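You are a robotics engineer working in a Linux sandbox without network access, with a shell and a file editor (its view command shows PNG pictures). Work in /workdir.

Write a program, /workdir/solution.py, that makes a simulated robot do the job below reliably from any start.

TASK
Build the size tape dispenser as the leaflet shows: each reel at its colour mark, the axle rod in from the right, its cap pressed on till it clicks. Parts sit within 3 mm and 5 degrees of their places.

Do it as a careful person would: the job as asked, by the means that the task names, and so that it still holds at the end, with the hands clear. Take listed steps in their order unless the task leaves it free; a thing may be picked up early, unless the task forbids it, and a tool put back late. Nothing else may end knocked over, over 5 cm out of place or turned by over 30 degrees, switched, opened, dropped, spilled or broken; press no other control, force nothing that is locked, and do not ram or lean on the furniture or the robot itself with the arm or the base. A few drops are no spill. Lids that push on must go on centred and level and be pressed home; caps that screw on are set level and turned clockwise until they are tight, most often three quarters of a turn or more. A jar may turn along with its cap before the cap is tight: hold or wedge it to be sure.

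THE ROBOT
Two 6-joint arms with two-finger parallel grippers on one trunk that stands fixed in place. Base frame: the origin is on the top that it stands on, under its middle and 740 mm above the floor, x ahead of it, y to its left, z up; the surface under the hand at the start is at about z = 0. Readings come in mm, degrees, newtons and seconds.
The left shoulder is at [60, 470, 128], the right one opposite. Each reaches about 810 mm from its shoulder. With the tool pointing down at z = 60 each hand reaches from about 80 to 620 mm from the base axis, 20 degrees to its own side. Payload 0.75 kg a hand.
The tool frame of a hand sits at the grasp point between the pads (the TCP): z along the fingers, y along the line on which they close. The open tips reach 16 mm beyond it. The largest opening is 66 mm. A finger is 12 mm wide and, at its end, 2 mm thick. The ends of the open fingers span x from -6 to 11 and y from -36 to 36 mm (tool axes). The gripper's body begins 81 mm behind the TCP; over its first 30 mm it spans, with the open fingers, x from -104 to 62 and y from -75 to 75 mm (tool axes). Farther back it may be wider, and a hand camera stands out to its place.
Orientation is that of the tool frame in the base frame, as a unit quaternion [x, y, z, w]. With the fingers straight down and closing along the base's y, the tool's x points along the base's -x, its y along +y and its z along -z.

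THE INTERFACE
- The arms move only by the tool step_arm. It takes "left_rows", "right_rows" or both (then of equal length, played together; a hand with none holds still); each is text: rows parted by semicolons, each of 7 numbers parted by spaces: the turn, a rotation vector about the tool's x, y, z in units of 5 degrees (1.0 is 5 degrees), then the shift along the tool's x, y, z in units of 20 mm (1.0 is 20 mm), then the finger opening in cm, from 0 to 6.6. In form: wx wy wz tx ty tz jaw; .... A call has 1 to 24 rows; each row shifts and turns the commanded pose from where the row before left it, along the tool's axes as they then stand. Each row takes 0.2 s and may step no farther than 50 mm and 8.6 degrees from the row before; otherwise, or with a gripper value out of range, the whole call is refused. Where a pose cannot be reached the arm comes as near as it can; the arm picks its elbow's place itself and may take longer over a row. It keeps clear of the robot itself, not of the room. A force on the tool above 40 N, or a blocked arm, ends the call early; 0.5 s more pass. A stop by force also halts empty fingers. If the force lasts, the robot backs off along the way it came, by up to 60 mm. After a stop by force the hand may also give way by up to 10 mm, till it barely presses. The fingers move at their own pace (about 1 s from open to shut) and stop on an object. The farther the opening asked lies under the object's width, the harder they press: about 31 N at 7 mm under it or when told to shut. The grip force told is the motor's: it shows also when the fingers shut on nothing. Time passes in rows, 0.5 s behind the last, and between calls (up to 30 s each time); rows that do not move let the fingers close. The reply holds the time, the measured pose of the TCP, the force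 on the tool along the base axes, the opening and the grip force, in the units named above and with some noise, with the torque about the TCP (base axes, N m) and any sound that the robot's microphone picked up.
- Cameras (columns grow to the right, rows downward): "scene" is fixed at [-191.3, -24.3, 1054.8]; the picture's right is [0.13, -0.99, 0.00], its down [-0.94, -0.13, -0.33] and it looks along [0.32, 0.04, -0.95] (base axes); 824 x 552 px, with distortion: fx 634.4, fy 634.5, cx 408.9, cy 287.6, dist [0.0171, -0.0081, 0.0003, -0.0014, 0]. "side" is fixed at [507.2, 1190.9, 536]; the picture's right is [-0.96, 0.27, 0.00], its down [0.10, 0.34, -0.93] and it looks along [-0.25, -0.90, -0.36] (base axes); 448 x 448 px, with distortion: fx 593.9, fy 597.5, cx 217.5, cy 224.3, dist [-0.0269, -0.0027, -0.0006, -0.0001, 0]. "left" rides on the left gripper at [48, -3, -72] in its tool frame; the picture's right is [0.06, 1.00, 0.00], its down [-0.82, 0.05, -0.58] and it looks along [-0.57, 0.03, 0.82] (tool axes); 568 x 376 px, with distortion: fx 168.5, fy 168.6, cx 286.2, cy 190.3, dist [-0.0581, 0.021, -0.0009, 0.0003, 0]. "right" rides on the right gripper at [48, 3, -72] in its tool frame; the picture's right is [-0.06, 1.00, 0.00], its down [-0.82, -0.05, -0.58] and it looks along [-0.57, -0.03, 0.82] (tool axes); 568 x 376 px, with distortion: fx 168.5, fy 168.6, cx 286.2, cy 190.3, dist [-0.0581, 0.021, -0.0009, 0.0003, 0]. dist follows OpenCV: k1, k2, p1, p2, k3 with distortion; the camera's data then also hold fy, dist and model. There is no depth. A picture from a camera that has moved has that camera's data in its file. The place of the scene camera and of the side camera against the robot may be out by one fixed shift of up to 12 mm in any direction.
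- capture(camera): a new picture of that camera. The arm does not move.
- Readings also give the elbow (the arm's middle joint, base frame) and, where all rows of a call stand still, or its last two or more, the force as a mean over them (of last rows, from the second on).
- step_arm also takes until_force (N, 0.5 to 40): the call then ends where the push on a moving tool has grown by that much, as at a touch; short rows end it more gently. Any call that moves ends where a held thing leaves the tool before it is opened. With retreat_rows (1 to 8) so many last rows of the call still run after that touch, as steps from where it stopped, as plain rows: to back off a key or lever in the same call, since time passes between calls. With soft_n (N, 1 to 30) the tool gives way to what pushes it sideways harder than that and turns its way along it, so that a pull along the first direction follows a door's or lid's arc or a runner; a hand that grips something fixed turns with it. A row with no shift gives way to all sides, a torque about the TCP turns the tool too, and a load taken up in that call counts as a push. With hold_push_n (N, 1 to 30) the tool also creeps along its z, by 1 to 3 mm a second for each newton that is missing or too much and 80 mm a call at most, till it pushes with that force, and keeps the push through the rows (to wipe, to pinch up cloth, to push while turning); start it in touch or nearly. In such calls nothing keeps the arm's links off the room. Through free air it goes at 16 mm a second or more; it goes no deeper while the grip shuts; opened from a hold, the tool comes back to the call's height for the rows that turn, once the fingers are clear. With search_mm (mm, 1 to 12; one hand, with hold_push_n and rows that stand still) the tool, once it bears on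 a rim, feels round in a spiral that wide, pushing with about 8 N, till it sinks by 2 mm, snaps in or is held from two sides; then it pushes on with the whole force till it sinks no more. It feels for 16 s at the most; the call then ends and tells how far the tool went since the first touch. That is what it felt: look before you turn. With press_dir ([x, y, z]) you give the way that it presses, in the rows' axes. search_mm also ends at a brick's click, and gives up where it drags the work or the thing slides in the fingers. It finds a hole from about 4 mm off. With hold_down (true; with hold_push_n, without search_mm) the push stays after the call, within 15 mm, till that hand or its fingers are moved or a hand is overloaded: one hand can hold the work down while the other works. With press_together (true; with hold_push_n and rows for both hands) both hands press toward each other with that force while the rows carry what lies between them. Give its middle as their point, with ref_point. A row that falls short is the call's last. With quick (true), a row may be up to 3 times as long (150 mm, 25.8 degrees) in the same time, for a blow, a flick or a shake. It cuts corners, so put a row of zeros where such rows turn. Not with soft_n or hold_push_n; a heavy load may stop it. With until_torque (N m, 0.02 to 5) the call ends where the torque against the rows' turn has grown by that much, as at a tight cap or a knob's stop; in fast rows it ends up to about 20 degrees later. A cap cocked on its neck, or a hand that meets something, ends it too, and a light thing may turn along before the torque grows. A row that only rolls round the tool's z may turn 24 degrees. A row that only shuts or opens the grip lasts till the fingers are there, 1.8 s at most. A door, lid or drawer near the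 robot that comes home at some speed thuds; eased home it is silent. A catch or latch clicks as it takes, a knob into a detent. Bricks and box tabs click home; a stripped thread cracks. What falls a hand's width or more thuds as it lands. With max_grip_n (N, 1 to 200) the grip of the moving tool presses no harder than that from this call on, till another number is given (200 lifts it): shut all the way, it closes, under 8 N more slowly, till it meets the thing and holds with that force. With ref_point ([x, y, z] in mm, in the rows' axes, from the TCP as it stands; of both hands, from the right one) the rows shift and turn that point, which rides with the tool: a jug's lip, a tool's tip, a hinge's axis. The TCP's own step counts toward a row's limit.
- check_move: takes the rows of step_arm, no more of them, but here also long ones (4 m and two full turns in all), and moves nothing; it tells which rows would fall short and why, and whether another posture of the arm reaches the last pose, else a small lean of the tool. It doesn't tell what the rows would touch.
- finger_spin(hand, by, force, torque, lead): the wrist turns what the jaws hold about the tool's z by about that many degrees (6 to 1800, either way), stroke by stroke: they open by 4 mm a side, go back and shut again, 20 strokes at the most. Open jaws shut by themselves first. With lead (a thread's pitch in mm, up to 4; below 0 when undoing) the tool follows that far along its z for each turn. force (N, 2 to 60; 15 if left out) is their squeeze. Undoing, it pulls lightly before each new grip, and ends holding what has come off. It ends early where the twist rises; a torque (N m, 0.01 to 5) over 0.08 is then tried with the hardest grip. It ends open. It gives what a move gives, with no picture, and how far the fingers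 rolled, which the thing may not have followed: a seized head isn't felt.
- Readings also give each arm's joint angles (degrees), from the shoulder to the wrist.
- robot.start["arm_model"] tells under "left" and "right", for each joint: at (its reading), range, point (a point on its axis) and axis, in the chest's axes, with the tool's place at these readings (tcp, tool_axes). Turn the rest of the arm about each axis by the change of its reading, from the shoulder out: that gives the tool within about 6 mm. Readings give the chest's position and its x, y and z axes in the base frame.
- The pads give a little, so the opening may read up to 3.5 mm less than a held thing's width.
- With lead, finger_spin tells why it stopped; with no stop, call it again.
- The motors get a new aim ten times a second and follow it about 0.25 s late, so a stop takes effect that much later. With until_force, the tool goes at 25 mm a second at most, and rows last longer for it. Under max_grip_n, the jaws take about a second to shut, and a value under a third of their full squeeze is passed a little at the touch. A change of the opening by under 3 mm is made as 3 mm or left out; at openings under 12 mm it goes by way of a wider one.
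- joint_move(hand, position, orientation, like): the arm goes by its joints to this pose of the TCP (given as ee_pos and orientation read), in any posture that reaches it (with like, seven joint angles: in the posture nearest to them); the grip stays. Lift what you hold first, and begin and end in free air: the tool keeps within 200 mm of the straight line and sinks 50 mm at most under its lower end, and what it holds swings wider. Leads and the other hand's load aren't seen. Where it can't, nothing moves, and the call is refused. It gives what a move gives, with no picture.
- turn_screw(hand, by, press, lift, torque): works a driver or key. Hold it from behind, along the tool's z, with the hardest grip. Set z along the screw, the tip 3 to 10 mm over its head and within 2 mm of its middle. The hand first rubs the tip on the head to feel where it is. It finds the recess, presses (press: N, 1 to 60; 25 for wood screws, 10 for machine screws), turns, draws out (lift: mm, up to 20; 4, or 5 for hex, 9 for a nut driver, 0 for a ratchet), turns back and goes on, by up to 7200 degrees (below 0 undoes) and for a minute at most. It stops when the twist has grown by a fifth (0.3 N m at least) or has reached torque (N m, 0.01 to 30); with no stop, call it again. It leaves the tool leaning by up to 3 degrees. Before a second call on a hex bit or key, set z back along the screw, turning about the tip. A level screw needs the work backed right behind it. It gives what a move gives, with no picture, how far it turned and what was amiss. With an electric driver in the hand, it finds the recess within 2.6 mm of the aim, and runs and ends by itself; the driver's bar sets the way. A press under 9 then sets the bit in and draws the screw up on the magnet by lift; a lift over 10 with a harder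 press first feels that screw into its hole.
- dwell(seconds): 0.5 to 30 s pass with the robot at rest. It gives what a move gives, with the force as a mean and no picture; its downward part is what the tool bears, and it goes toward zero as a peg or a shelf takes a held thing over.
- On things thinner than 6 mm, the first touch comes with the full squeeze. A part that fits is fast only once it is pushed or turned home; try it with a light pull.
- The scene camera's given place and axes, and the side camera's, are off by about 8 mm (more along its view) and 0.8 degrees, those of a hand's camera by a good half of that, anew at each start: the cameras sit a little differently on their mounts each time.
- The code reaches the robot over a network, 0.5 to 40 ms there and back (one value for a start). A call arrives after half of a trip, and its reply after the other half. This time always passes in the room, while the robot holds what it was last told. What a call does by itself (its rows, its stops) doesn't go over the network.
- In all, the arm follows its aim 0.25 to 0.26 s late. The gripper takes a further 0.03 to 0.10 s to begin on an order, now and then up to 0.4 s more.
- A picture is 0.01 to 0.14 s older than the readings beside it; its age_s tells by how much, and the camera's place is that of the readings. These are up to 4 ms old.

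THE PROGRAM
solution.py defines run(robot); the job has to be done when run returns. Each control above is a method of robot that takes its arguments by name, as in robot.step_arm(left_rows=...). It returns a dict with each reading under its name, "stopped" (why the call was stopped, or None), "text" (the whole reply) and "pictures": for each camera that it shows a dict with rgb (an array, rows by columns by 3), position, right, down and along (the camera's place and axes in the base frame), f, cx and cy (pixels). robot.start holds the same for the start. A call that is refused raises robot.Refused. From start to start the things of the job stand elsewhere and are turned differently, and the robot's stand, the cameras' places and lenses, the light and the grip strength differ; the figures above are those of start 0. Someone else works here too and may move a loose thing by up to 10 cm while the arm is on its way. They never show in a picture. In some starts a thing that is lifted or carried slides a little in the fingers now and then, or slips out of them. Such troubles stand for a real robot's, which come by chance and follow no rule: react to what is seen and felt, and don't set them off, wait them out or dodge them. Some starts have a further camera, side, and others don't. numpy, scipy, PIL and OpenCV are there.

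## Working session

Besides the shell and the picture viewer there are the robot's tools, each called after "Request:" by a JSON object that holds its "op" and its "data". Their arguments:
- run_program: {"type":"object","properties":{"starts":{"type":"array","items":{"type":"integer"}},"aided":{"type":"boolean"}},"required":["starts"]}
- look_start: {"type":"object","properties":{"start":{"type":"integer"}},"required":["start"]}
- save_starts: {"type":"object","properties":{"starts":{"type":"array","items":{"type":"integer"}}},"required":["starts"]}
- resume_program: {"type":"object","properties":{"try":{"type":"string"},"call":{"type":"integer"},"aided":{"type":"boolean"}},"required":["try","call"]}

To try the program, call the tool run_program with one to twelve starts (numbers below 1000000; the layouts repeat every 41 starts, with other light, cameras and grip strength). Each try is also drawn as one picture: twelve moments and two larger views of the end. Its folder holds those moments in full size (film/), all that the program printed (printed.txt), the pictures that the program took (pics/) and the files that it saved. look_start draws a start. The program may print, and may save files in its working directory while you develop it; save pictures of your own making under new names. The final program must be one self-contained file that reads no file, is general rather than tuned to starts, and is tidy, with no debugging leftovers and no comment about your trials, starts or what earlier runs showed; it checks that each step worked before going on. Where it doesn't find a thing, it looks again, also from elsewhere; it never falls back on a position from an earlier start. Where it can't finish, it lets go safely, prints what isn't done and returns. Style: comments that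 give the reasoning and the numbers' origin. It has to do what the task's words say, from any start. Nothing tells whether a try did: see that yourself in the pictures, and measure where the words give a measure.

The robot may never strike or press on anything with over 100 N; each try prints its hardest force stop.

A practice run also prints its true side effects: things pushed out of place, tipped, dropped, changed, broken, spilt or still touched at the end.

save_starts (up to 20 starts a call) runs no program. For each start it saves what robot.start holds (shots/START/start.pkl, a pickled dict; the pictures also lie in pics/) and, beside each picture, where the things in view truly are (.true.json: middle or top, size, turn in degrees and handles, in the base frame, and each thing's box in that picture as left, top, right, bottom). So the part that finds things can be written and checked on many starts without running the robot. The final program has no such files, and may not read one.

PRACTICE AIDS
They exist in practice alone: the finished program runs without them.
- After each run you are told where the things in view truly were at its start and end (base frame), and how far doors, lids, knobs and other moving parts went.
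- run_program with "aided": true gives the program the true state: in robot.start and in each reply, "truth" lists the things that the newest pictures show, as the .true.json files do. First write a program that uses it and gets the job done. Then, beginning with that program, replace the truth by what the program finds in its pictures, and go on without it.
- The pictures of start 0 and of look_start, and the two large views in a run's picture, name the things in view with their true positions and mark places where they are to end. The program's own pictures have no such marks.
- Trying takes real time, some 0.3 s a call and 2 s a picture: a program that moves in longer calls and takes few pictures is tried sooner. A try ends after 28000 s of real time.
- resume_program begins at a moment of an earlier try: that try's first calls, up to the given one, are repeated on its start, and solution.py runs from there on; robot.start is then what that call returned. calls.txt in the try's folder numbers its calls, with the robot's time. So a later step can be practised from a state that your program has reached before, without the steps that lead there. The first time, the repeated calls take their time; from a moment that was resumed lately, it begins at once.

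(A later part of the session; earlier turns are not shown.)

```bash
cd /workdir; cat src/30_shapes.py src/40_hand.py src/50_arm.py
```

```text
# ---------------------------------------------------------------------------
# The parts, as measured in close pictures. In each part's own axes y runs along
# the dispenser (to the left), x away from the colour marks and z up.
# ---------------------------------------------------------------------------

COLOURS = ('red', 'yellow', 'green', 'blue')
SLOTS = (-84, -42, 0, 42, 84)           # y of the base's slots, and of the holder's
BAYS = (63, 21, -21, -63)               # y of the colour marks and their reels
RESTS = (-115, -77, -39)                # y of the rod and the rollers on the board
AXLE_X, AXLE_Z = 4.0, 50.4              # the line of the dividers' holes, in the base's axes
FACE = 87.0                             # y of the outer dividers' outer faces, either way
NOTCHES, NOTCH_Z = (41, -33), 77.2      # where the rollers lie
KNOB, TIP = -42.0, 146.0                # y of the face of the rod's knob, and of its tip
KNOB_END = KNOB - 18.1


def spans(start, cuts, half_width, end):
    """What is left between start and end when a gap is cut about each of cuts."""
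    return np.r_[start, np.add.outer(cuts, [-half_width, half_width]).ravel(), end].reshape(-1, 2)


def make_base(colours):
    """Five slots between two rims, and for each reel a colour mark and a pair of ribs."""
    floor, deck, rim, chamfer = 10.5, 20.9, 22.0, 0.2
    x0, x1, whole = AXLE_X - 51.3, AXLE_X + 51.3, (-110, 110)
    s = Shape().box((-64, 64), whole, (0, floor - 0.1), 'walnut')
    s.box((-64, x0 - chamfer), whole, (floor, rim), 'walnut').box((x1 + chamfer, 64), whole, (floor, rim), 'walnut')
    s.box((x0 - chamfer, x0), whole, (floor, deck), 'walnut', None)
    s.box((x1, x1 + chamfer), whole, (floor, deck), 'walnut', None)
    for y0, y1 in spans(-110, SLOTS, 3.3, 110):
        s.box((x0, x1), (y0, y1), (floor, deck - chamfer), 'walnut', None)
        s.box((x0, x1), (y0 + chamfer * (y0 > -110), y1 - chamfer * (y1 < 110)), (deck - chamfer, deck), 'walnut', None)
    for y in whole:
        s.line((x0, y, deck), (x1, y, deck))
    for y in SLOTS:
        s.box((x0, x1), (y - 3.3, y + 3.3), (floor - 0.1, deck - chamfer), 'groove')
    for colour, y in zip(colours, BAYS):
        s.box((-62.6, -49.3), (y - 16.5, y + 16.5), (rim, rim + 0.02), colour, 2.0)
        for x in (AXLE_X - 20.65, AXLE_X + 20.65):
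            s.box((x - 3.25, x + 3.25), (y - 14.9, y + 14.9), (deck, 27), 'walnut')
    return s


def make_divider():
    """About the middle of its countersunk hole; two notches in its top."""
    faces, notch_floor, top, chamfer = (-3, 3), 22.9, 35.0, 2.1
    s = Shape().box((-50, 50), faces, (-40, notch_floor), 'ply', 2.0)
    for x0, x1 in spans(-50, (-37, 37), 4.35, 50):
        s.box((x0, x1), faces, (notch_floor, top - chamfer), 'ply', None)
        s.box((x0 + chamfer, x1 - chamfer), faces, (top - chamfer, top), 'ply', None)
        for y in faces:
            s.line((x0 + chamfer, y, top), (x1 - chamfer, y, top), 2.0)
            for x in (x0, x1):
                s.line((x, y, notch_floor), (x, y, top - chamfer), 2.0)
        for x in (x0, x1):
            s.line((x, -3, top - chamfer), (x, 3, top - chamfer), 1.5)
    return s.round(6.15, (-3.02, 3.02), 'hole')


def make_holder():
    """A plate with two slotted rails, in which the dividers stand at first."""
    s = Shape().box((-55, 55), (-110, 110), (0, 5), 'rack')
    for ys in spans(-105, SLOTS, 3.3, 105):
        for x in (-30, 30):
            s.box((x - 6.15, x + 6.15), ys, (5, 18.3), 'rack')
    return s


def make_board():
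    """With two notched rests for the rollers and the rod."""
    s = Shape().box((-114.8, 114.8), (-139.6, 139.6), (0, 8), 'board', 4.0)
    for ys in spans(-133.6, RESTS, 5, -21):
        for x in (-60, 60):
            s.box((x - 4.8, x + 4.8), ys, (8, 26), 'board')
    return s


def make_reel(colour):
    s = Shape().round(28, (-12, -10.05), colour).round(28, (10.05, 12), colour)
    return s.round(26.7, (-10.05, 10.05), 'tape').round(10.8, (-12.02, 12.02), 'hole')


def make_cap():
    """Its opening faces -y; its closed end is chamfered."""
    s = Shape().round(10.95, (-10, 8), 'orange', spacing=1.2).round(9, (8, 10), 'orange', spacing=None)
    return s.round(9, (10, 10.02), 'orange', spacing=1.2)


def make_rod(steel=2.0, chamfers=1.0):
    """About the point where it is gripped, just clear of the rest that it lies on.
    Without a spacing of their samples, the steel's or the chamfers' edges are not looked for."""
    s = Shape().round(11.85, (KNOB_END + 1.2, KNOB - 1.2), 'knob', spacing=1.2)
    if chamfers:
        s.round(10.65, (KNOB_END, KNOB), 'knob', spacing=chamfers)
    s.round(3.9, (KNOB - 1.2, TIP - 11), 'steel', spacing=steel)
    return s.round(2.5, (TIP - 11, TIP), 'steel', spacing=steel)


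def make_roller():
    s = Shape().round(7.8, (-99.9, -90.3), 'brass').round(7.8, (90.3, 99.9), 'brass')
    return s.round(3.9, (-90.3, 90.3), 'brass')


BASE, DIVIDER, HOLDER, BOARD = make_base(COLOURS), make_divider(), make_holder(), make_board()
CAP, ROD, ROLLER = make_cap(), make_rod(), make_roller()
# From near by, the steel mirrors what is about it and only the knob shows well; from above, its chamfers shine.
HELD_ROD, THREADED_ROD = make_rod(None), make_rod(None, None)
REELS = {colour: make_reel(colour) for colour in COLOURS}
# The room that the leaflet (A3) and its stand take up, about the middle of its lower edge,
# with 8 mm more for the doubt in its place.
LEAFLET = Shape().box((-8, 170), (-218, 218), (-8, 305), 'table', None)
LYING = turn('x', 90)       # a reel or the cap with its axis upright


def read_marks(pictures):
    """The colours of the marks from left to right, from pictures placed in the base's axes."""
    # Beside the lettering, at both ends of each mark.
    points = np.array([[(x, y + side, 22) for x in (-59, -56, -53) for side in (-14, 14)] for y in BAYS], float)
    votes = 0
    for pic in pictures:
        uv = pic.project(points)
        tints = pic.sample(uv, pic.tints())
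        votes = votes + np.array([(likeness(tints, colour) * pic.shows(uv)).sum(1) for colour in COLOURS])
    return [COLOURS[i] for i in linear_sum_assignment(-votes.T)[1]]


def find_top_edge(pic, T):
    """The pose of a held divider, seen from its face, that may have slid down from T or swung in
    the fingers. What lies behind it is not known, so its top is sought as where its own colour ends."""
    face = 3 * np.sign(apply(inv(T), pic.T[:3, 3])[1])
    # The finger hides the middle; at 35 and 39 mm are the notches' floors. The blur takes 1 mm off the edge.
    x = np.outer((12, 16, 20, 24, 28, 31, 35, 39, 44, 47), (-1, 1)).ravel()
    top = np.c_[x, 0 * x + face, np.where(np.abs(np.abs(x) - 37) < 4, 22.9, 35) - 1]
    points = top + np.outer((-5.5, -4, -2.5, -1, 1, 2.5, 4, 5.5), UP)[:, None]
    # 10 mm over the hole there is plywood, however far it has slid.
    tints = tint_of(cv2.GaussianBlur(pic.rgb, (0, 0), 0.6))
    own = np.median(pic.sample(pic.project(apply(T, top[None, 2:12] * [1, 1, 0] + 10 * UP)), tints)[0], 0)
    # The hand's shadow darkens it, and that must not pass for its edge.
    unlike = (tints - own + [0.15, 0, 0]) / [0.45, 0.08, 0.08]
    alike = np.exp(-0.5 * (unlike ** 2).sum(2)).astype(np.float32)
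    moves = list(product(range(-4, 5, 2), np.arange(-22, 4.1, 0.5), range(-14, 15, 2)))
    poses = [T @ shift(dx, 0, 29 + dz) @ turn('y', tilt) @ shift(z=-29) for dx, dz, tilt in moves]
    uv = pic.project(np.array([apply(P, points.reshape(-1, 3)) for P in poses]))
    score = (pic.sample(uv, alike) * pic.shows(uv)) @ np.repeat((1, -1), 4 * len(x)) / (4 * len(x))
    k = (score - ((np.array(moves) / [30, 200, 90]) ** 2).sum(1)).argmax()
    note('top edge', moves[k], score[k])
    return poses[k] if score[k] > 0.15 else T


def find_leaflet(pic):
    """The pose of the leaflet, which leans back by 27 degrees, by the pattern of its eight drawings."""
    y, z = (v.ravel() for v in np.meshgrid(np.arange(-225, 226, 10.0), np.arange(-15, 240, 15.0)))
    dark = 0.3 * ((np.abs(y) > 210) | (z < 0))
    for y0, z0, half_height, depth in ((148, 200, 18, 1), (48, 195, 25, 0.4), (-52, 197, 25, 0.4), (-152, 197, 22, 0.3),
                                       (130, 50, 35, 0.3), (48, 65, 25, 0.4), (-52, 72, 24, 0.9), (-152, 72, 29, 1)):
        dark[np.hypot((y - y0) / 46, (z - z0) / half_height) < 1] = depth
    sheet, light = np.c_[0 * y, y, z], cv2.GaussianBlur(pic.tints()[..., 0], (0, 0), 2.0)
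    places = np.stack(np.meshgrid(np.arange(380, 581, 5), np.arange(-180, 201, 5), [0]), -1).reshape(-1, 1, 3)
    found = []
    for yaw in (-5, 0, 5):
        lean = turn('z', yaw) @ turn('y', 27)
        uv = pic.project(places + apply(lean, sheet))
        shown = pic.shows(uv)
        a, b = (shown * (v - (shown * v).sum(1, keepdims=True) / (shown.sum(1, keepdims=True) + 1e-6))
                for v in (-pic.sample(uv, light), dark))
        score = (unit(a) * unit(b)).sum(1) * shown.mean(1) ** 0.25
        found.append((score.max(), shift(*places[score.argmax(), 0]) @ lean))
    return max(found, key=lambda entry: entry[0])[1]


# ---------------------------------------------------------------------------
# The hand. Its camera sits up to 10 mm from its stated place, so it is placed
# anew by the outlines of the fingers, which it always sees.
# ---------------------------------------------------------------------------

OPEN = 66.0
# The cameras' mean poses in their tools' axes, as steps.
MOUNTS = dict(left=(46.9, -2.9, -71.8, -28.06, -26.45, 83.62), right=(46.9, 2.9, -71.8, -26.86, -28.55, 90.21))
# Straight pieces of a finger's outline, measured in pictures (tool axes, y from its pad):
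# the two ends, how many samples, the way to the bright side, the least opening that shows it.
FINGER_OUTLINE = (((6.17, 0.06, 16.3), (-1.6, -0.02, 15.52), 5, (0, -1, 0), 0),
                  ((-1.9, 0.16, 14.45), (-23.04, 5.87, -44.8), 24, (0, -1, 0), 0),
                  ((8.39, 1.68, 16.3), (15.81, 17.96, -20.98), 16, (1, 0, 0.3), 0),
                  ((9.41, 6.34, -40.69), (7.38, 5.55, -30.58), 6, (-1, 0, 0), 50),
                  ((15.57, 7.81, -55.54), (7.58, 7.71, -55.56), 8, (0, 0, 1), 35),
                  ((10.14, 6.47, -43.25), (14.81, 7.08, -48.26), 8, (-1, 0, -1), 35))
# A finger's cross-sections from tip to root: z, least and greatest x, inner and outer y.
FINGER = np.array([(16, -3, 9, 0, 2), (8, -5, 10, 0, 5.5), (0, -7.5, 12, 0, 9), (-10, -11, 14, 1, 13.5),
                   (-21, -15, 16, 2, 18), (-35, -20, 20, 4, 24), (-50, -25, 24, 6, 40), (-66, -25, 24, 6, 42)])
# The rest of the hand as boxes: rail, camera, bracket and motor.
HAND_BOXES = (((-26, 26), (-75, 75), (-111, -81)), ((30, 62), (-16, 16), (-100, -70)),
              ((-104, -26), (-26, 26), (-135, -86)), ((-32, 32), (-38, 38), (-200, -111)))
HAND_BODY = np.concatenate([Shape().box(*bounds, 'black', 18.0).points for bounds in HAND_BOXES])


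def hand_shape(gap):
    s = Shape()
    for (z1, *thin), (z0, *thick) in zip(FINGER, FINGER[1:]):
        x0, x1, y0, y1 = np.mean([thin, thick], 0)
        s.box((x0, x1), (gap / 2 + y0, gap / 2 + y1), (z0, z1), 'black', None)
        s.box((x0, x1), (-gap / 2 - y1, -gap / 2 - y0), (z0, z1), 'black', None)
    for bounds in HAND_BOXES:
        s.box(*bounds, 'black', None)
    return s


def hand_points(gap):
    """Points all over the hand, for judging its clearance."""
    fingers = [(x, side * (gap / 2 + y), z) for z, x0, x1, y0, y1 in FINGER
               for x in (x0, (x0 + x1) / 2, x1) for y in (y0, y1) for side in (-1, 1)]
    return np.r_[fingers, HAND_BODY]


def finger_samples(gap):
    """Points on both fingers' outlines, the outline's direction there and the way to the bright side."""
    samples = [(np.multiply((p + (0, gap / 2, 0), unit(np.subtract(b, a)), bright), (1, side, 1)))
               for side in (-1, 1) for a, b, n, bright, least in FINGER_OUTLINE if gap >= least
               for p in np.linspace(a, b, n)]
    return np.array(samples).transpose(1, 0, 2)


def find_mount(pictures, usual):
    """The camera's pose in the tool's axes, from pictures that show the empty fingers."""
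    def outline(pic, mount):
        points, tangents, bright = finger_samples(pic.gap)
        uv, ahead, aside = (pic.pixels(apply(inv(mount), p))
                            for p in (points, points + 0.1 * tangents, points + 0.1 * bright))
        across = unit(ahead - uv)[:, ::-1] * [-1, 1]
        return points, uv, across * np.sign(((aside - uv) * across).sum(1))[:, None]

    def mount_at(x):
        return shift(*x[:3]) @ usual @ step_pose(np.r_[0, 0, 0, x[3:]])

    # First every whole millimetre within 12 mm, for the darkest fingers on the brightest ground.
    shifts = np.stack(np.meshgrid(*[np.arange(-12, 12.1)] * 3), -1).reshape(-1, 3)
    score = 0
    for pic in pictures[:3]:
        points, _, across = outline(pic, usual)
        uv = pic.pixels(apply(inv(usual), points[::2] - shifts[:, None]))
        light = np.log(cv2.GaussianBlur(pic.features[..., 0], (0, 0), 1.5) + 8)
        step = pic.sample(uv + 3 * across[::2], light) - pic.sample(uv - 3 * across[::2], light)
        score = score + np.clip(step, -1, 0.7).sum(1)
    x = np.r_[shifts[score.argmax()], 0, 0, 0]
    stiffness = np.array([5, 5, 5, 0.3, 0.3, 0.3]) ** -2
    for reach in (5, 4, 3, 2, 1.5, 1.5):
        H, pull = np.diag(stiffness), -stiffness * x
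        for pic in pictures:
            _, uv, across = outline(pic, mount_at(x))
            offset, weight = nearest_edges(pic, uv, across, np.tile([50.0, 0, 0], (len(uv), 1)), reach)
            weight = weight / (1 + (offset / max(reach / 3, 0.4)) ** 2) ** 2 * 4 / len(pictures)
            J = np.array([((outline(pic, mount_at(x + 0.01 * e))[1] - uv) * across).sum(1) * 100 for e in np.eye(6)])
            H, pull = H + (J * weight) @ J.T, pull + (J * weight) @ offset
        x = x + np.linalg.solve(H, pull)
    return mount_at(x)


def finger_mask(pic, mount):
    """The pixels that the fingers cover: all below these two lines and outward of them."""
    mask = np.zeros((pic.height, pic.width), np.uint8)
    for side in (-1, 1):
        for corners, drop in (([(17.4, 21, -27.5), (8, 0.5, 16.8), (-2.3, 0, 15.8), (-25.6, 6.5, -52.5), (-18, 8, -70)], 60),
                              ([(23, 60, -41), (23, 6, -41), (-18, 8, -70)], 0)):
            line = np.concatenate([np.linspace(a, b, 8) for a, b in zip(corners, corners[1:])])
            uv = pic.pixels(apply(inv(mount), (line + (0, pic.gap / 2, 0)) * (1, side, 1)))
            far = pic.width / 2 + 500 * side
            uv = np.r_[[[far, uv[0, 1] + drop]], uv, [[uv[-1, 0], 600], [far, 600]]]
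            cv2.fillPoly(mask, [np.round(uv).astype(np.int32)], 1)
    return cv2.dilate(mask, np.ones((7, 7), np.uint8)) > 0


# ---------------------------------------------------------------------------
# One arm. Its readings are off by a fixed angle in each joint and a fixed shift,
# which calibrate() finds; all poses given to it or taken from it are true ones.
# ---------------------------------------------------------------------------

class Trouble(Exception):
    """A step did not go as planned."""


# N m per radian, from presses on the table.
STIFFNESS = np.array([80, 280, 250, 50, 45, 15.0])


class Arm:
    def __init__(self, robot, side):
        self.robot, self.side = robot, side
        self.sign = 1 if side == 'left' else -1
        self.shoulder = np.array([60.0, 470.0 * self.sign, 128.0])
        self.errors, self.drag = np.zeros(9), np.ones(6)
        self.mount = step_pose(MOUNTS[side])
        self.heard, self.least_gap = [], 0.0
        self.read(robot.start)
        self.aim, self.bent, self.jaw = self.q.copy(), np.zeros(6), OPEN
        # Out of the other arm's way and out of the scene camera's view.
        self.rest = shift(290, 490 * self.sign, 210) @ DOWN

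    def read(self, reply):
        """Takes the joint angles from a reply, refined by the TCP's pose, which has more digits."""
        def get(name):
            return np.array(reply[self.side + '_' + name], float)

        # The third of the seven angles is no joint; the left arm counts its turns the other way.
        q = get('joint angles')[[0, 1, 3, 4, 5, 6]] * [-self.sign, 1, 1, -self.sign, 1, -self.sign]
        T = forward(self.shoulder, q)
        tilt = Rotation.from_quat(get('orientation')) * Rotation.from_matrix(T[:3, :3]).inv()
        off = np.r_[get('ee_pos') - T[:3, 3], np.degrees(tilt.as_rotvec())]
        J, trust = jacobian(self.shoulder, q), np.array([1, 1, 1, 2, 2, 2.0])
        self.q = q + np.linalg.solve((J.T * trust) @ J + 4 * np.eye(6), (J.T * trust) @ off)
        self.gap, self.force = float(get('finger_gap')), get('ft_force')
        self.reply = reply
        if reply.get('heard'):
            self.heard.append(str(reply['heard']))

    def pose_at(self, q, errors=None):
        errors = self.errors if errors is None else errors
        return forward(self.shoulder + errors[6:], q + errors[:6])

    @property
    def T(self):
        return self.pose_at(self.q)

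    def joints_for(self, T, near=None):
        return backward(self.shoulder + self.errors[6:], T, near) - self.errors[:6]

    def room(self, T):
        """How easily the arm takes this pose, roughly in degrees to spare; below 0 it cannot.

        An elbow under 32 degrees is nearly straight and cannot be placed finely, and a
        wrist bent by under 12 degrees has to whirl its forearm about for small turns.
        """
        q = self.joints_for(T)
        return min((q - JOINT_LOW).min() - 6, (JOINT_HIGH - q).min() - 6, q[2] - 32, q[4] - 12)

    def friction(self):
        """How far each joint rests short of its aim, in degrees, as slow sweeps show it.
        At the shoulder and the elbow it grows with the arm's overhang."""
        overhang = np.clip(self.q[1], -10, 50) + 10
        return self.drag * [0.25, 0.26 + 0.012 * overhang, 0.32 + 0.003 * overhang, 0.08, 0.08, 0.2]

    def rows(self, aims):
        """The rows that take the commanded pose through these joint angles."""
        poses = [forward(self.shoulder, q) for q in [self.aim] + list(aims)]
        steps = [pose_step(inv(A) @ B) for A, B in zip(poses, poses[1:])]
        return ';'.join(' '.join('%.5f' % v for v in np.r_[s[3:] / 5, s[:3] / 20, self.jaw / 10]) for s in steps)

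    def send(self, aims, **options):
        for i in range(0, len(aims), 24):
            part = aims[i:i + 24]
            self.read(self.robot.step_arm(**{self.side + '_rows': self.rows(part)}, **options))
            self.aim = part[-1]
            if self.reply['stopped']:
                self.aim, self.bent = self.q.copy(), np.zeros(6)
                raise Trouble('the %s arm was stopped: %s' % (self.side, self.reply['stopped']))
            if self.gap < self.least_gap:
                raise Trouble('the %s hand has lost its load' % self.side)

    def bend(self, force, point):
        """How far to aim each joint past its angle for a point (tool axes) to push with this force.
        Aiming the tool straight into what it touches would make it slide off sideways."""
        J = jacobian(self.shoulder, self.q)
        lever = self.T[:3, :3] @ np.asarray(point, float)
        torques = np.degrees((J[:3].T + np.cross(np.radians(J[3:].T), lever)) @ force) / 1000
        return np.degrees(torques / STIFFNESS)

    def aims(self, path, bend):
        """The aims for a path of joint angles: each lies past its angle by the friction, in the
        way that the joint moves, and by a bend that grows or fades along the path."""
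        friction, before = self.friction(), self.q + self.bent
        lead, aims = np.clip(self.aim - before, -friction, friction), []
        for q in path + np.linspace(self.bent, bend, len(path) + 1)[1:]:
            lead, before = np.clip(lead + 5 * (q - before), -friction, friction), q
            aims.append(q + lead)
        self.bent = bend
        return aims

    def follow(self, path, touching=False, **options):
        friction, start = self.friction(), self.q
        first, aims = np.clip(self.aim - self.bent - start, -friction, friction), self.aims(path, np.zeros(6))
        self.send(self.thinned(aims), **options)
        if not touching:
            lead = aims[-1] - path[-1]
            # The robot does not tell its aim, so in free air it is reckoned anew from where the
            # joints came to rest. One that turned about and fell short has more friction than thought.
            turned = (first * lead < -0.8 * friction ** 2) & (np.abs(path[-1] - start) > 1)
            short = np.clip((path[-1] - self.q) / (2 * lead + 1e-9), -0.6, 0.6)
            self.drag[:3] = np.clip(self.drag * (1 + 0.2 * short * turned), 0.6, 2.0)[:3]
            self.aim = self.q + lead
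            if norm((self.pose_at(path[-1]) - self.T)[:3, 3]) > 20:
                raise Trouble('the %s arm did not get where it was sent' % self.side)

    def thinned(self, aims):
        """The same way with more steps wherever one is longer than a row may be."""
        result = []
        for a, b in zip([self.aim] + aims, aims):
            step = pose_step(inv(forward(self.shoulder, a)) @ forward(self.shoulder, b))
            n = int(max(norm(step[:3]) / 42, norm(step[3:]) / 7.6)) + 1
            result += list(np.linspace(a, b, n + 1)[1:])
        return result

    def line(self, T, pace=30.0, about=(0, 0, 0), **options):
        """Straight to T, at pace mm a row at most; the point about (tool axes) goes straight."""
        start, end, path = self.T @ shift(*about), T @ shift(*about), [self.q]
        step = pose_step(inv(start) @ end)
        n = int(max(norm(step[:3]), 4.3 * norm(step[3:])) / pace) + 1
        for i in range(n):
            P = between(start, end, (i + 1) / n) @ inv(shift(*about))
            path.append(self.joints_for(P, path[-1]))
            if norm((self.pose_at(path[-1]) - P)[:3, 3]) > 1 or path[-1][2] < 18:
                raise Trouble('the %s arm cannot reach %s' % (self.side, P[:3, 3].round()))
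        self.follow(path[1:], **options)

    def pressing(self, T, force, point, rows):
        """The aims for going to T, a short way off, while a push builds up."""
        return self.aims(np.linspace(self.q, self.joints_for(T, self.q), rows + 1)[1:], self.bend(force, point))

    def press(self, T, force, point):
        self.send(self.pressing(T, force, point, 3))

    def miss(self, T, points, way):
        """How far the points (tool axes) lie from where T puts them; along way it counts less."""
        off = apply(self.T, points) - apply(T, points)
        return norm(off - 0.6 * np.outer(off @ way, way), axis=1).max()

    def settle(self, T, tolerance=0.8, points=((0, 0, 0),), way=UP, tries=8):
        """Corrects till the miss is within tolerance. Each move scatters by nearly a
        millimetre, so the tolerance is eased a little with every try."""
        for attempt in range(tries):
            if self.miss(T, points, way) < tolerance * (1 + 0.1 * attempt) \
                    and norm(pose_step(inv(self.T) @ T)[3:]) < 1.2:
                break
            self.line(T)
        return self.miss(T, points, way)

    def way(self, start, T, floor, points=((0, 0, 0),)):
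        """Joint angles from start to the pose T, lifted where one of the points (tool axes)
        would sag below floor: on such a way the hand tilts, and a long load dips."""
        def lowest(P):
            return apply(P, points)[:, 2].min()

        end = self.joints_for(T)
        poses = [self.pose_at(q) for q in np.linspace(start, end, 13)]
        steps = np.array([pose_step(inv(A) @ B) for A, B in zip(poses, poses[1:])])
        n = int(12 * max(norm(steps[:, :3], axis=1).max() / 36, norm(steps[:, 3:], axis=1).max() / 7)) + 2
        floor, path = min(floor, lowest(T), lowest(poses[0])), []
        for share in np.linspace(0, 1, n + 1)[1:]:
            q = start + (end - start) * (share - 0.06 * np.sin(2 * np.pi * share))
            P = self.pose_at(q)
            path.append(self.joints_for(shift(z=floor - lowest(P)) @ P, q) if lowest(P) < floor else q)
        return path

    def swing(self, T, floor):
        self.follow(self.way(self.q, T, floor))

    def raised(self, T, height):
        """T lifted to height, and drawn toward the shoulder if it is out of reach there."""
        return self.within_reach(shift(z=max(height - T[2, 3], 0)) @ T)

    def within_reach(self, T):
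        for _ in range(60):
            if self.joints_for(T)[2] > 26:
                break
            T = shift(*4 * unit((self.shoulder - T[:3, 3])[:2])) @ T
        return T

    def grip(self, jaw):
        self.jaw, self.least_gap = float(np.clip(jaw, 0, OPEN)), 0.0
        self.send([self.aim])

    def picture(self):
        self.read(self.robot.dwell(seconds=0.5))
        pic = Picture(self.robot.capture(camera=self.side)['pictures'][self.side])
        pic.q, pic.gap = self.q, self.gap
        return self.place(pic)

    def place(self, pic):
        """Puts a picture of this hand's camera where the arm was when it was taken."""
        pic.tool = self.pose_at(pic.q)
        pic.pivot, pic.T = pic.tool.copy(), pic.tool @ self.mount
        pic.blind = finger_mask(pic, self.mount)
        return pic

    def view_of(self, point, facing, distance):
        """The pose that shows point from distance, in the part of the picture clear of the fingers."""
        sight = self.mount[:3, 3] + distance * unit([-0.25, 0, 0.97])
        return self.within_reach(pose(np.asarray(point) - facing[:3, :3] @ sight, facing[:3, :3]))
```

```bash
cd /workdir; cat src/60_setup.py; sed -n 1,330p src/70_bench.py
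```

```text
# ---------------------------------------------------------------------------
# Calibration: both hands look at the base from several sides.
# ---------------------------------------------------------------------------

# For the left hand: turn about the upright, pitch, sideways lean, distance and opening.
CALIBRATION_VIEWS = ((0, 0, -10, 210, OPEN), (0, 15, -25, 150, 40), (30, -20, 0, 160, OPEN),
                     (-45, 0, 0, 140, 52), (-90, -30, 0, 150, OPEN), (-120, 10, 0, 150, 40),
                     (-80, 20, 0, 140, OPEN), (0, -15, -20, 140, OPEN))


def solve_errors(arms, views, base):
    """The arms' errors and the base's pose that explain the views best, and the worst miss in mm."""
    usual = np.tile([1.5, 0.6, 0.6, 3.0, 1.2, 2.0, 3.0, 3.0, 3.0], 2)

    def misses(x):
        return [pose_step(inv(level_pose(*x[18:]) @ camera @ inv(arm.mount))
                          @ arm.pose_at(q, x[9 * arms.index(arm):][:9])) for arm, q, camera, _ in views]

    def residuals(x):
        return np.concatenate([trust @ miss for (_, _, _, trust), miss in zip(views, misses(x))] + [x[:18] / usual])

    x = np.r_[arms[0].errors, arms[1].errors, base[0, 3], base[1, 3], yaw_of(base)]
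    x = least_squares(residuals, x, loss='soft_l1', f_scale=2.0).x
    arms[0].errors, arms[1].errors = x[:9], x[9:18]
    return level_pose(*x[18:]), norm(np.array(misses(x))[:, :3], axis=1).max()


def calibrate(arms, base):
    """Finds the cameras' mounts and the arms' errors. Gives the base's pose and its marks' colours."""
    views, marks, failures = [], [], 0
    for arm in arms:
        pictures = []
        for yaw, pitch, lean, distance, jaw in CALIBRATION_VIEWS:
            facing = turn('x', lean * arm.sign) @ turn('z', yaw * arm.sign) @ turn('y', pitch) @ DOWN
            T = arm.view_of(apply(base, (0, 20 * arm.sign, 20)), facing, distance)
            arm.jaw = jaw
            # 112 mm clears the dividers in their holder even while the arm is still uncertain.
            arm.swing(arm.raised(T, 112 if abs(T[1, 3] - base[1, 3]) > 75 else 85), 112)
            pic = arm.picture()
            pictures.append(pic)
            if len(pictures) in (1, 3, len(CALIBRATION_VIEWS)):
                for old in pictures:
                    old.blind[:] = False
                arm.mount = find_mount(pictures, step_pose(MOUNTS[arm.side]))
                arm.place(pic)
            known = sum(view[0] is arm for view in views)
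            doubt = np.array([6, 6, 6, 3, 3, 3.0]) / (1 + min(known, 2))
            body = Body(BASE, base)
            if known == 0:
                for _, seen in spot(pic, BASE, base, 21, 130, range(-20, 21, 4), 3.0, 1):
                    pic.move(base @ inv(seen))
            pic.sigma = doubt
            search(pic, [body])
            fit([pic], [body], (4, 3, 2, 1.5))
            trace('calib', pic, [body])
            if body.seen > 150 and body.match > 0.55:
                noise = pic.covariance + np.diag([0.3, 0.3, 0.3, 0.12, 0.12, 0.12]) ** 2
                views.append((arm, pic.q, inv(base) @ pic.T, np.linalg.cholesky(inv(noise)).T))
                marks.append(pic)
                pic.move(inv(base))
                base, worst = solve_errors(arms, views, base)
                failures += 2 * (worst > 4)
            else:
                failures += 1
            if failures > 2:
                raise Trouble('the views of the base do not agree, as if it had been moved')
        arm.swing(arm.rest, 150)
        note('calibrated', arm.side, len(views), worst, arm.errors, arm.mount[:3, 3], base[:2, 3], yaw_of(base))
    return base, read_marks(marks)


# ---------------------------------------------------------------------------
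# The bench: where the parts are, how to see them and how to move among them
# ---------------------------------------------------------------------------

class Part:
    """A thing on the bench. It lies loose, or rides on another part or in a hand."""

    def __init__(self, name, shape, T=np.eye(4), on=None, width=0.0):
        self.name, self.shape, self.on, self.local, self.width = name, shape, on, T, width
        self.lost, self.tumbled, self.missed_at = False, False, []
        # Its due pose in the base's axes, and whether it was last seen there or at least near there.
        self.place, self.seated, self.near = None, False, False

    @property
    def T(self):
        return self.local if self.on is None else self.on.T @ self.local

    @property
    def kind(self):
        return self.name.split()[-1]

    @property
    def flat(self):
        """Whether its y is upright: a reel or the cap on end, a divider on its face."""
        return bool(abs(self.T[2, 1]) > 0.7)

    @property
    def loose(self):
        """How far it may be off where it lies loose. A reel may lean on the board's edge.
        The cap would topple off it, and is too small to show its tilt."""
        return (4, 4, 4, 0, 0, 0 if self.flat else 7) if self.shape is CAP else (4, 4, 4, 7, 0, 7)

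    def put(self, T, on=None):
        self.on, self.local, self.lost = on, T if on is None else inv(on.T) @ T, False

    def lose(self, tumbled=True):
        """Its place is no longer known, nor, if it may have tumbled, which way up it lies."""
        self.put(self.T)
        self.lost, self.tumbled = True, self.tumbled or tumbled

    def miss(self):
        """It is not where it was thought to be. The first time, it has most likely just been moved."""
        self.lose(tumbled=bool(self.missed_at))
        self.missed_at.append(self.T[:2, 3])


# How far a pose may be off before a look (mm and degrees, along and about its own axes).
ON_TABLE = (3, 3, 1.5, 0.5, 0.5, 2)
IN_HAND = (0.4, 3, 3, 5, 0, 1)
IN_BAY = (0.5, 1, 0.5, 0.5, 0, 0.5)
IN_NOTCHES = (0.4, 3, 0.4, 0.2, 0, 0.2)
PLAY = {DIVIDER: (0.7, 0.3, 0.3, 1.5, 0.2, 0.3), ROD: IN_NOTCHES, ROLLER: IN_NOTCHES}
# The mast's foot and pole, and an arm's pedestal.
MAST = Shape().round(48, (0, 700), 'black', spacing=None)
PEDESTAL = Shape().round(112, (0, 25), 'black', spacing=None).round(75, (0, 170), 'black', spacing=None)
OVERHEAD = 102          # clears the dividers in the base (85 mm), with room for the arm's sag
# The middles of the patches in which the hands' cameras search the table.
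PATCHES = [(x, y) for x in (130, 340, 550) for y in (-330, -110, 110, 330)]


def best_of(options):
    """Of (cost, ...) entries the cheapest."""
    return min(options, key=lambda option: option[0])


def unfound(bodies, part, but=None):
    """The share of edges in view that a fit has not found, of a part and of what sits in it."""
    own = [body for other, body in bodies.items() if part in (other, other.on) and other is not but]
    return 1 - sum(body.match * body.seen for body in own) / (sum(body.seen for body in own) + 10)


class Bench:
    def __init__(self, robot):
        self.robot = robot
        self.left, self.right = self.arms = [Arm(robot, 'left'), Arm(robot, 'right')]
        # Nothing has been seen yet; these places only say on which side the search begins.
        self.base = Part('base', BASE, shift(300, 0))
        self.holder, self.board = Part('holder', HOLDER, shift(300, 290)), Part('board', BOARD, shift(320, -300))
        self.reels = {c: Part(c + ' reel', REELS[c], self.board.T @ LYING, width=55) for c in COLOURS}
        self.cap = Part('cap', CAP, self.board.T @ LYING, width=22)
        self.dividers = [Part('divider', DIVIDER, shift(0, y, 45), self.holder, 6) for y in SLOTS]
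        self.rod = Part('rod', ROD, shift(-43, RESTS[0], 26) @ turn('z', -90), self.board, 8)
        self.rollers = [Part('roller', ROLLER, shift(0, y, 26) @ turn('z', -90), self.board, 8) for y in RESTS[:0:-1]]
        self.parts = [self.base, self.holder, self.board, *self.dividers, *self.reels.values(),
                      self.rod, self.cap, *self.rollers]
        for part in self.parts:
            part.lost = part.on is None
        self.leaflet = Part('leaflet', LEAFLET)
        self.fixtures = [self.leaflet, Part('mast', MAST, LYING)]
        self.fixtures += [Part('pedestal', PEDESTAL, shift(*arm.shoulder[:2]) @ LYING) for arm in self.arms]
        self.scene_error, self.colours = np.eye(4), None

    def load(self, arm):
        return next((part for part in self.parts if part.on is arm), None)

    def other(self, arm):
        return self.arms[arm is self.left]

    def obstacles(self, but=()):
        return [part for part in self.parts + self.fixtures if not part.lost and part not in but]

    def resting(self, part, T):
        """T moved up or down till the part rests on the table or, if only with its edge, on the board."""
        points = apply(T, part.shape.points)
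        on_board = BOARD.distance(apply(inv(self.board.T), points * [1, 1, 0] + [0, 0, 4]), 10) < 1
        return shift(z=(8 * on_board - points[:, 2]).max()) @ T

    # ----- finding -----

    def scene(self):
        pic = Picture(self.robot.capture(camera='scene')['pictures']['scene'])
        pic.move(self.scene_error)
        return pic

    def outlines(self, part, x, y):
        """What to look for about (x, y): shape, pose, the height of most of it and its turns."""
        T = level_pose(x, y, yaw_of(part.T))
        if part is self.board:
            return [(BOARD, T, 8, range(-24, 25, 3))]
        if part in (self.base, self.holder):
            riders, whole = [other for other in self.parts if other.on is part], Shape()
            whole.join(part.shape, np.zeros(3))
            for rider in riders:
                whole.join(rider.shape, rider.local[:3, 3])
            return [(whole, T, 45 if riders else 21, range(-44, 45, 4))]
        if part.shape in (ROD, ROLLER):
            # From near by, the rod's knob alone would fit either way round.
            lies = [(T, range(0, 180, 3) if part is not self.rod else range(0, 360, 3) if part.lost else range(-15, 16, 3))]
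        elif part.shape is DIVIDER:
            lies = [(T @ LYING, range(0, 360, 6))]
        else:
            lies = [(T @ LYING, (0,))] * (part.tumbled or part.flat)
            lies += [(T, range(0, 180, 15))] * (part.tumbled or not part.flat)
        lies = [(self.resting(part, P), yaws) for P, yaws in lies]
        return [(part.shape, P, 1.5 * P[2, 3], yaws) for P, yaws in lies]

    def behind_leaflet(self, eye, point):
        T = inv(self.leaflet.T)
        return LEAFLET.cast(apply(T, eye), unit(point - eye)[None] @ T[:3, :3].T)[0][0] < norm(point - eye)

    def could_lie(self, part, P):
        """Whether a part may be at P: not beyond the table's edges, inside something else or where its like is."""
        others = self.obstacles([part, self.board]) if part.width else []
        return -30 < P[0, 3] < 660 and not any(
            other.shape is part.shape and norm(P[:2, 3] - other.T[:2, 3]) < 12
            or (other.shape.distance(apply(inv(other.T) @ P, part.shape.points), 5) < -2).mean() > 0.25 for other in others)

    def spot(self, pic, part, about, radius, cell):
        """Looks for a part: its colours suggest places, and its edges decide among them.
        The leaflet's drawings must not be taken for it."""
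        hints = [] if part.lost else [(0.2, part.T)]
        for shape, T, level, yaws in self.outlines(part, *about):
            spots = [(score, self.resting(part, P) if part.width else P)
                     for score, P in spot(pic, shape, T, level, radius, yaws, cell, 8)]
            hints += [(score, P) for score, P in spots
                      if self.could_lie(part, P) and not self.behind_leaflet(pic.T[:3, 3], P[:3, 3])][:5]
        found = []
        for score, P in hints:
            # The steel's highlight misleads a wide search, and from afar a reel seen edge on shows no edges.
            missing, bodies = self.trial(pic, part, P, part is not self.rod)
            P = bodies[part].T
            merit = score + (1 - missing if bodies[part].seen > 10 else score)
            # A place that a closer look has ruled out before counts less.
            merit -= 0.1 * sum(norm(P[:2, 3] - old) < 20 for old in part.missed_at)
            found.append((-merit, P if part.width else flattened(P)))
            note('  hint', part.name, round(score, 2), round(1 - missing, 2), P[:3, 3].round(), round(yaw_of(P)), abs(P[2, 1]) > 0.7, bodies[part].seen)
        merit, P = best_of(found + [(-0.85, None)])
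        note('spot', part.name, -merit, None if P is None else (P[:3, 3].round(), round(yaw_of(P)), abs(P[2, 1]) > 0.7))
        if P is not None:
            part.put(P)
        return P is not None

    def seek(self, part, scene):
        """Looks for a lost part in the scene picture, then with the hands' cameras:
        where it was last, and from there on patch by patch."""
        last, cell = part.T[:2, 3], 2.5 if part.width else 3.5
        if self.spot(scene, part, last, 260, cell) or self.spot(scene, part, (320, 0), 540, cell):
            part.put(self.resting(part, part.T) if part.width else part.T)
            return
        for x, y in sorted([last] + PATCHES, key=lambda patch: norm(patch - last)):
            arm, point = self.arms[int(y < 0)], np.array([x, y, 10.0])
            views = [arm.view_of(point, turn('z', yaw) @ turn('y', pitch) @ DOWN, 270)
                     for pitch in (0, -25) for yaw in (0, 45, -45, 90, -90)]
            cost, T = best_of([(self.effort(arm, [T], OPEN, load=self.load(arm)), T) for T in views
                               if not self.behind_leaflet((T @ arm.mount)[:3, 3], point)] + [(np.inf, None)])
            if cost < np.inf:
                self.use(arm)
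                self.travel(arm, T)
                if self.spot(arm.picture(), part, (x, y), 170, cell):
                    return

    def set_up(self):
        """Finds the base, calibrates the arms at it and reads its colour marks."""
        for arm in self.arms:
            arm.jaw, arm.errors = OPEN, np.zeros(9)
            arm.line(arm.raised(arm.T, 150))
            arm.swing(arm.rest, 150)
        self.base.lost, scene = True, self.scene()
        self.leaflet.put(find_leaflet(scene))
        self.seek(self.base, scene)
        if self.base.lost:
            raise Trouble('the base is nowhere to be seen')
        before = self.base.T
        base, colours = calibrate(self.arms, before)
        note('marks', colours)
        if self.spot(self.scene(), self.base, before[:2, 3], 130, 3.5):
            # Had it been moved between one arm's views and the other's, that would pass for an arm's error.
            if norm(pose_step(inv(before) @ self.base.T) * [1, 1, 1, 2, 2, 2]) > 3:
                raise Trouble('the base was moved while the arms were calibrated')
            # The hands now know its place better than the scene camera, whose own is corrected by it.
            self.scene_error = shift(*(base - self.base.T)[:2, 3])
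            self.leaflet.put(self.scene_error @ self.leaflet.T)
        self.base.put(base)
        self.colours = colours
        if colours != list(COLOURS):
            self.base.shape = make_base(colours)

    def survey(self):
        """Parks the arms and finds what is lost."""
        if self.colours is None:
            self.set_up()
        for arm in self.arms:
            self.park(arm)
        scene = self.scene()
        for part in self.parts:
            if part.lost:
                self.seek(part, scene)

    # ----- measuring -----

    def measure(self, pic, doubts, far=False):
        """Fits the parts named in doubts, with what sits in them; the others only hide things.
        With far, the first of them may lie too far off for the fit and is searched for first."""
        bodies = {}
        for part in self.parts:
            rides = part.on in doubts
            if part in doubts or rides or not part.lost and norm(part.T[:2, 3] - pic.T[:2, 3]) < 260:
                sigma = doubts.get(part, PLAY.get(part.shape, IN_BAY) if rides else (0,) * 6)
                looks = {self.base: THREADED_ROD, self.right: HELD_ROD} if part is self.rod else {}
                bodies[part] = Body(looks.get(part.on, part.shape), part.T, sigma, bodies.get(part.on), part in doubts or rides)
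        if far:
            main = bodies[next(iter(doubts))]
            search(pic, [main] + [body for body in bodies.values() if body is not main])
        fit([pic], list(bodies.values()), (7, 5, 3, 2, 1.5))
        trace('+'.join(part.name for part in doubts), pic, list(bodies.values()))
        return bodies

    def accept(self, pic, part, body, doubt):
        """Takes a part's fitted pose if the picture bears it out. After a poor fit it is sought more
        widely, in the ways that nothing holds it: it may have slid in the fingers, or sit askew."""
        if body.match < 0.55 and max(doubt) >= 1:
            other = self.measure(pic, {part: [2.5 * d if d >= 1 else d for d in doubt]}, far=True)[part]
            if other.match > max(0.6, body.match + 0.15) and other.seen > 0.6 * body.seen:
                note('wider', part.name, pose_step(inv(body.T) @ other.T))
                body = other
        note('fit', part.name, round(body.match, 2), pose_step(inv(part.T) @ body.T))
        if body.match > 0.4:
            part.put(body.T, part.on)
        return body.match > 0.4

    def trial(self, pic, part, T, far, also=()):
        """Fits a part and what sits in it from the pose T on, and also other parts if named.
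        Gives the share of its edges in view that are not found, and the fit."""
        kept, part.local = part.local, T
        doubt = np.multiply(part.loose, 1.5) if part.width else np.multiply(ON_TABLE, 2.5 if far else 1)
        bodies = self.measure(pic, {part: doubt, **dict(also)}, far)
        part.local = kept
        return unfound(bodies, part), bodies

    def see(self, arm, carrier, part=None, doubt=None, pic=None):
        """A close look at the base, the holder or the board. Tells whether the part, which sits
        in it or is held over it, could be measured as well."""
        pic, T, also = pic or arm.picture(), flattened(carrier.T), [(part, doubt)] if part else []
        # A true fit finds about three edges in four. One that is a whole bay off still finds
        # up to three in five, so a fit as poor as that must not be clearly beaten to either side.
        missing, bodies = self.trial(pic, carrier, T, False, also)
        if missing > 0.38:
            missing, bodies = best_of([(missing, bodies), self.trial(pic, carrier, T, True, also)])
        if unfound(bodies, carrier, part) > 0.52 or missing > 0.38 and any(
                self.trial(pic, carrier, T @ shift(y=y), True, also)[0] < missing - 0.1 for y in (-42, 42)):
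            carrier.lost = True
            raise Trouble('the %s is not where it was' % carrier.name)
        carrier.put(bodies[carrier].T)
        return part is not None and self.accept(pic, part, bodies[part], doubt)

    def look_at(self, pic, part, doubt):
        return self.accept(pic, part, self.measure(pic, {part: doubt})[part], doubt)

    def orient_cap(self, pic):
        """On its side, the cap looks square. Its shading runs along its axis; a chamfer marks its closed end."""
        def banding(T):
            x, y = np.meshgrid(np.arange(-7, 7.1), np.arange(-7, 6.1))
            side = apply(spun(T, (pic.T - T)[:3, 3]), np.stack([x, y, np.sqrt(11 ** 2 - x ** 2)], -1))
            tints = pic.sample(pic.project(side), pic.tints())
            return norm(tints.mean(0).std(0)) - norm(tints.mean(1).std(0))

        cap = self.cap
        T = max(cap.T, cap.T @ turn('z', 90), key=banding)
        fits = [self.trial(pic, cap, T @ turn('z', flip), False)[1][cap] for flip in (0, 180)]
        note('cap ends', [round(body.exact, 2) for body in fits], round(yaw_of(T)), T[2, 1])
        cap.put(max(fits, key=lambda body: body.exact).T)

    def sight(self, arm, part):
        """A close look at a loose part, which may have been moved by up to 100 mm."""
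        pic = arm.picture()
        if self.spot(pic, part, part.T[:2, 3], 125, 2):
            if part is self.cap and not part.flat:
                self.orient_cap(pic)
            bodies = self.measure(pic, {part: part.loose, self.board: ON_TABLE})
            board = bodies[self.board]
            if board.match > 0.55 and board.match * board.seen > 60:
                self.board.put(flattened(board.T))
            if self.accept(pic, part, bodies[part], part.loose):
                return
        part.miss()
        raise Trouble('the %s is not where it was' % part.name)

    # ----- moving -----

    def gaps(self, arm, T, gap, ignore=(), load=None):
        """The room (mm) that a hand at T has to spare from the table and from each obstacle.
        The fingers' ends may come within 2.5 mm; the rest, whose place is less sure, within 7."""
        points = hand_points(gap)
        margins = np.where(points[:, 2] > -25, 2.5, 7.0)
        if load is not None:
            points = np.r_[points, apply(load.local, load.shape.points[::5])]
            margins = np.r_[margins, np.zeros(len(points) - len(margins))]
        points = apply(T, points)
```

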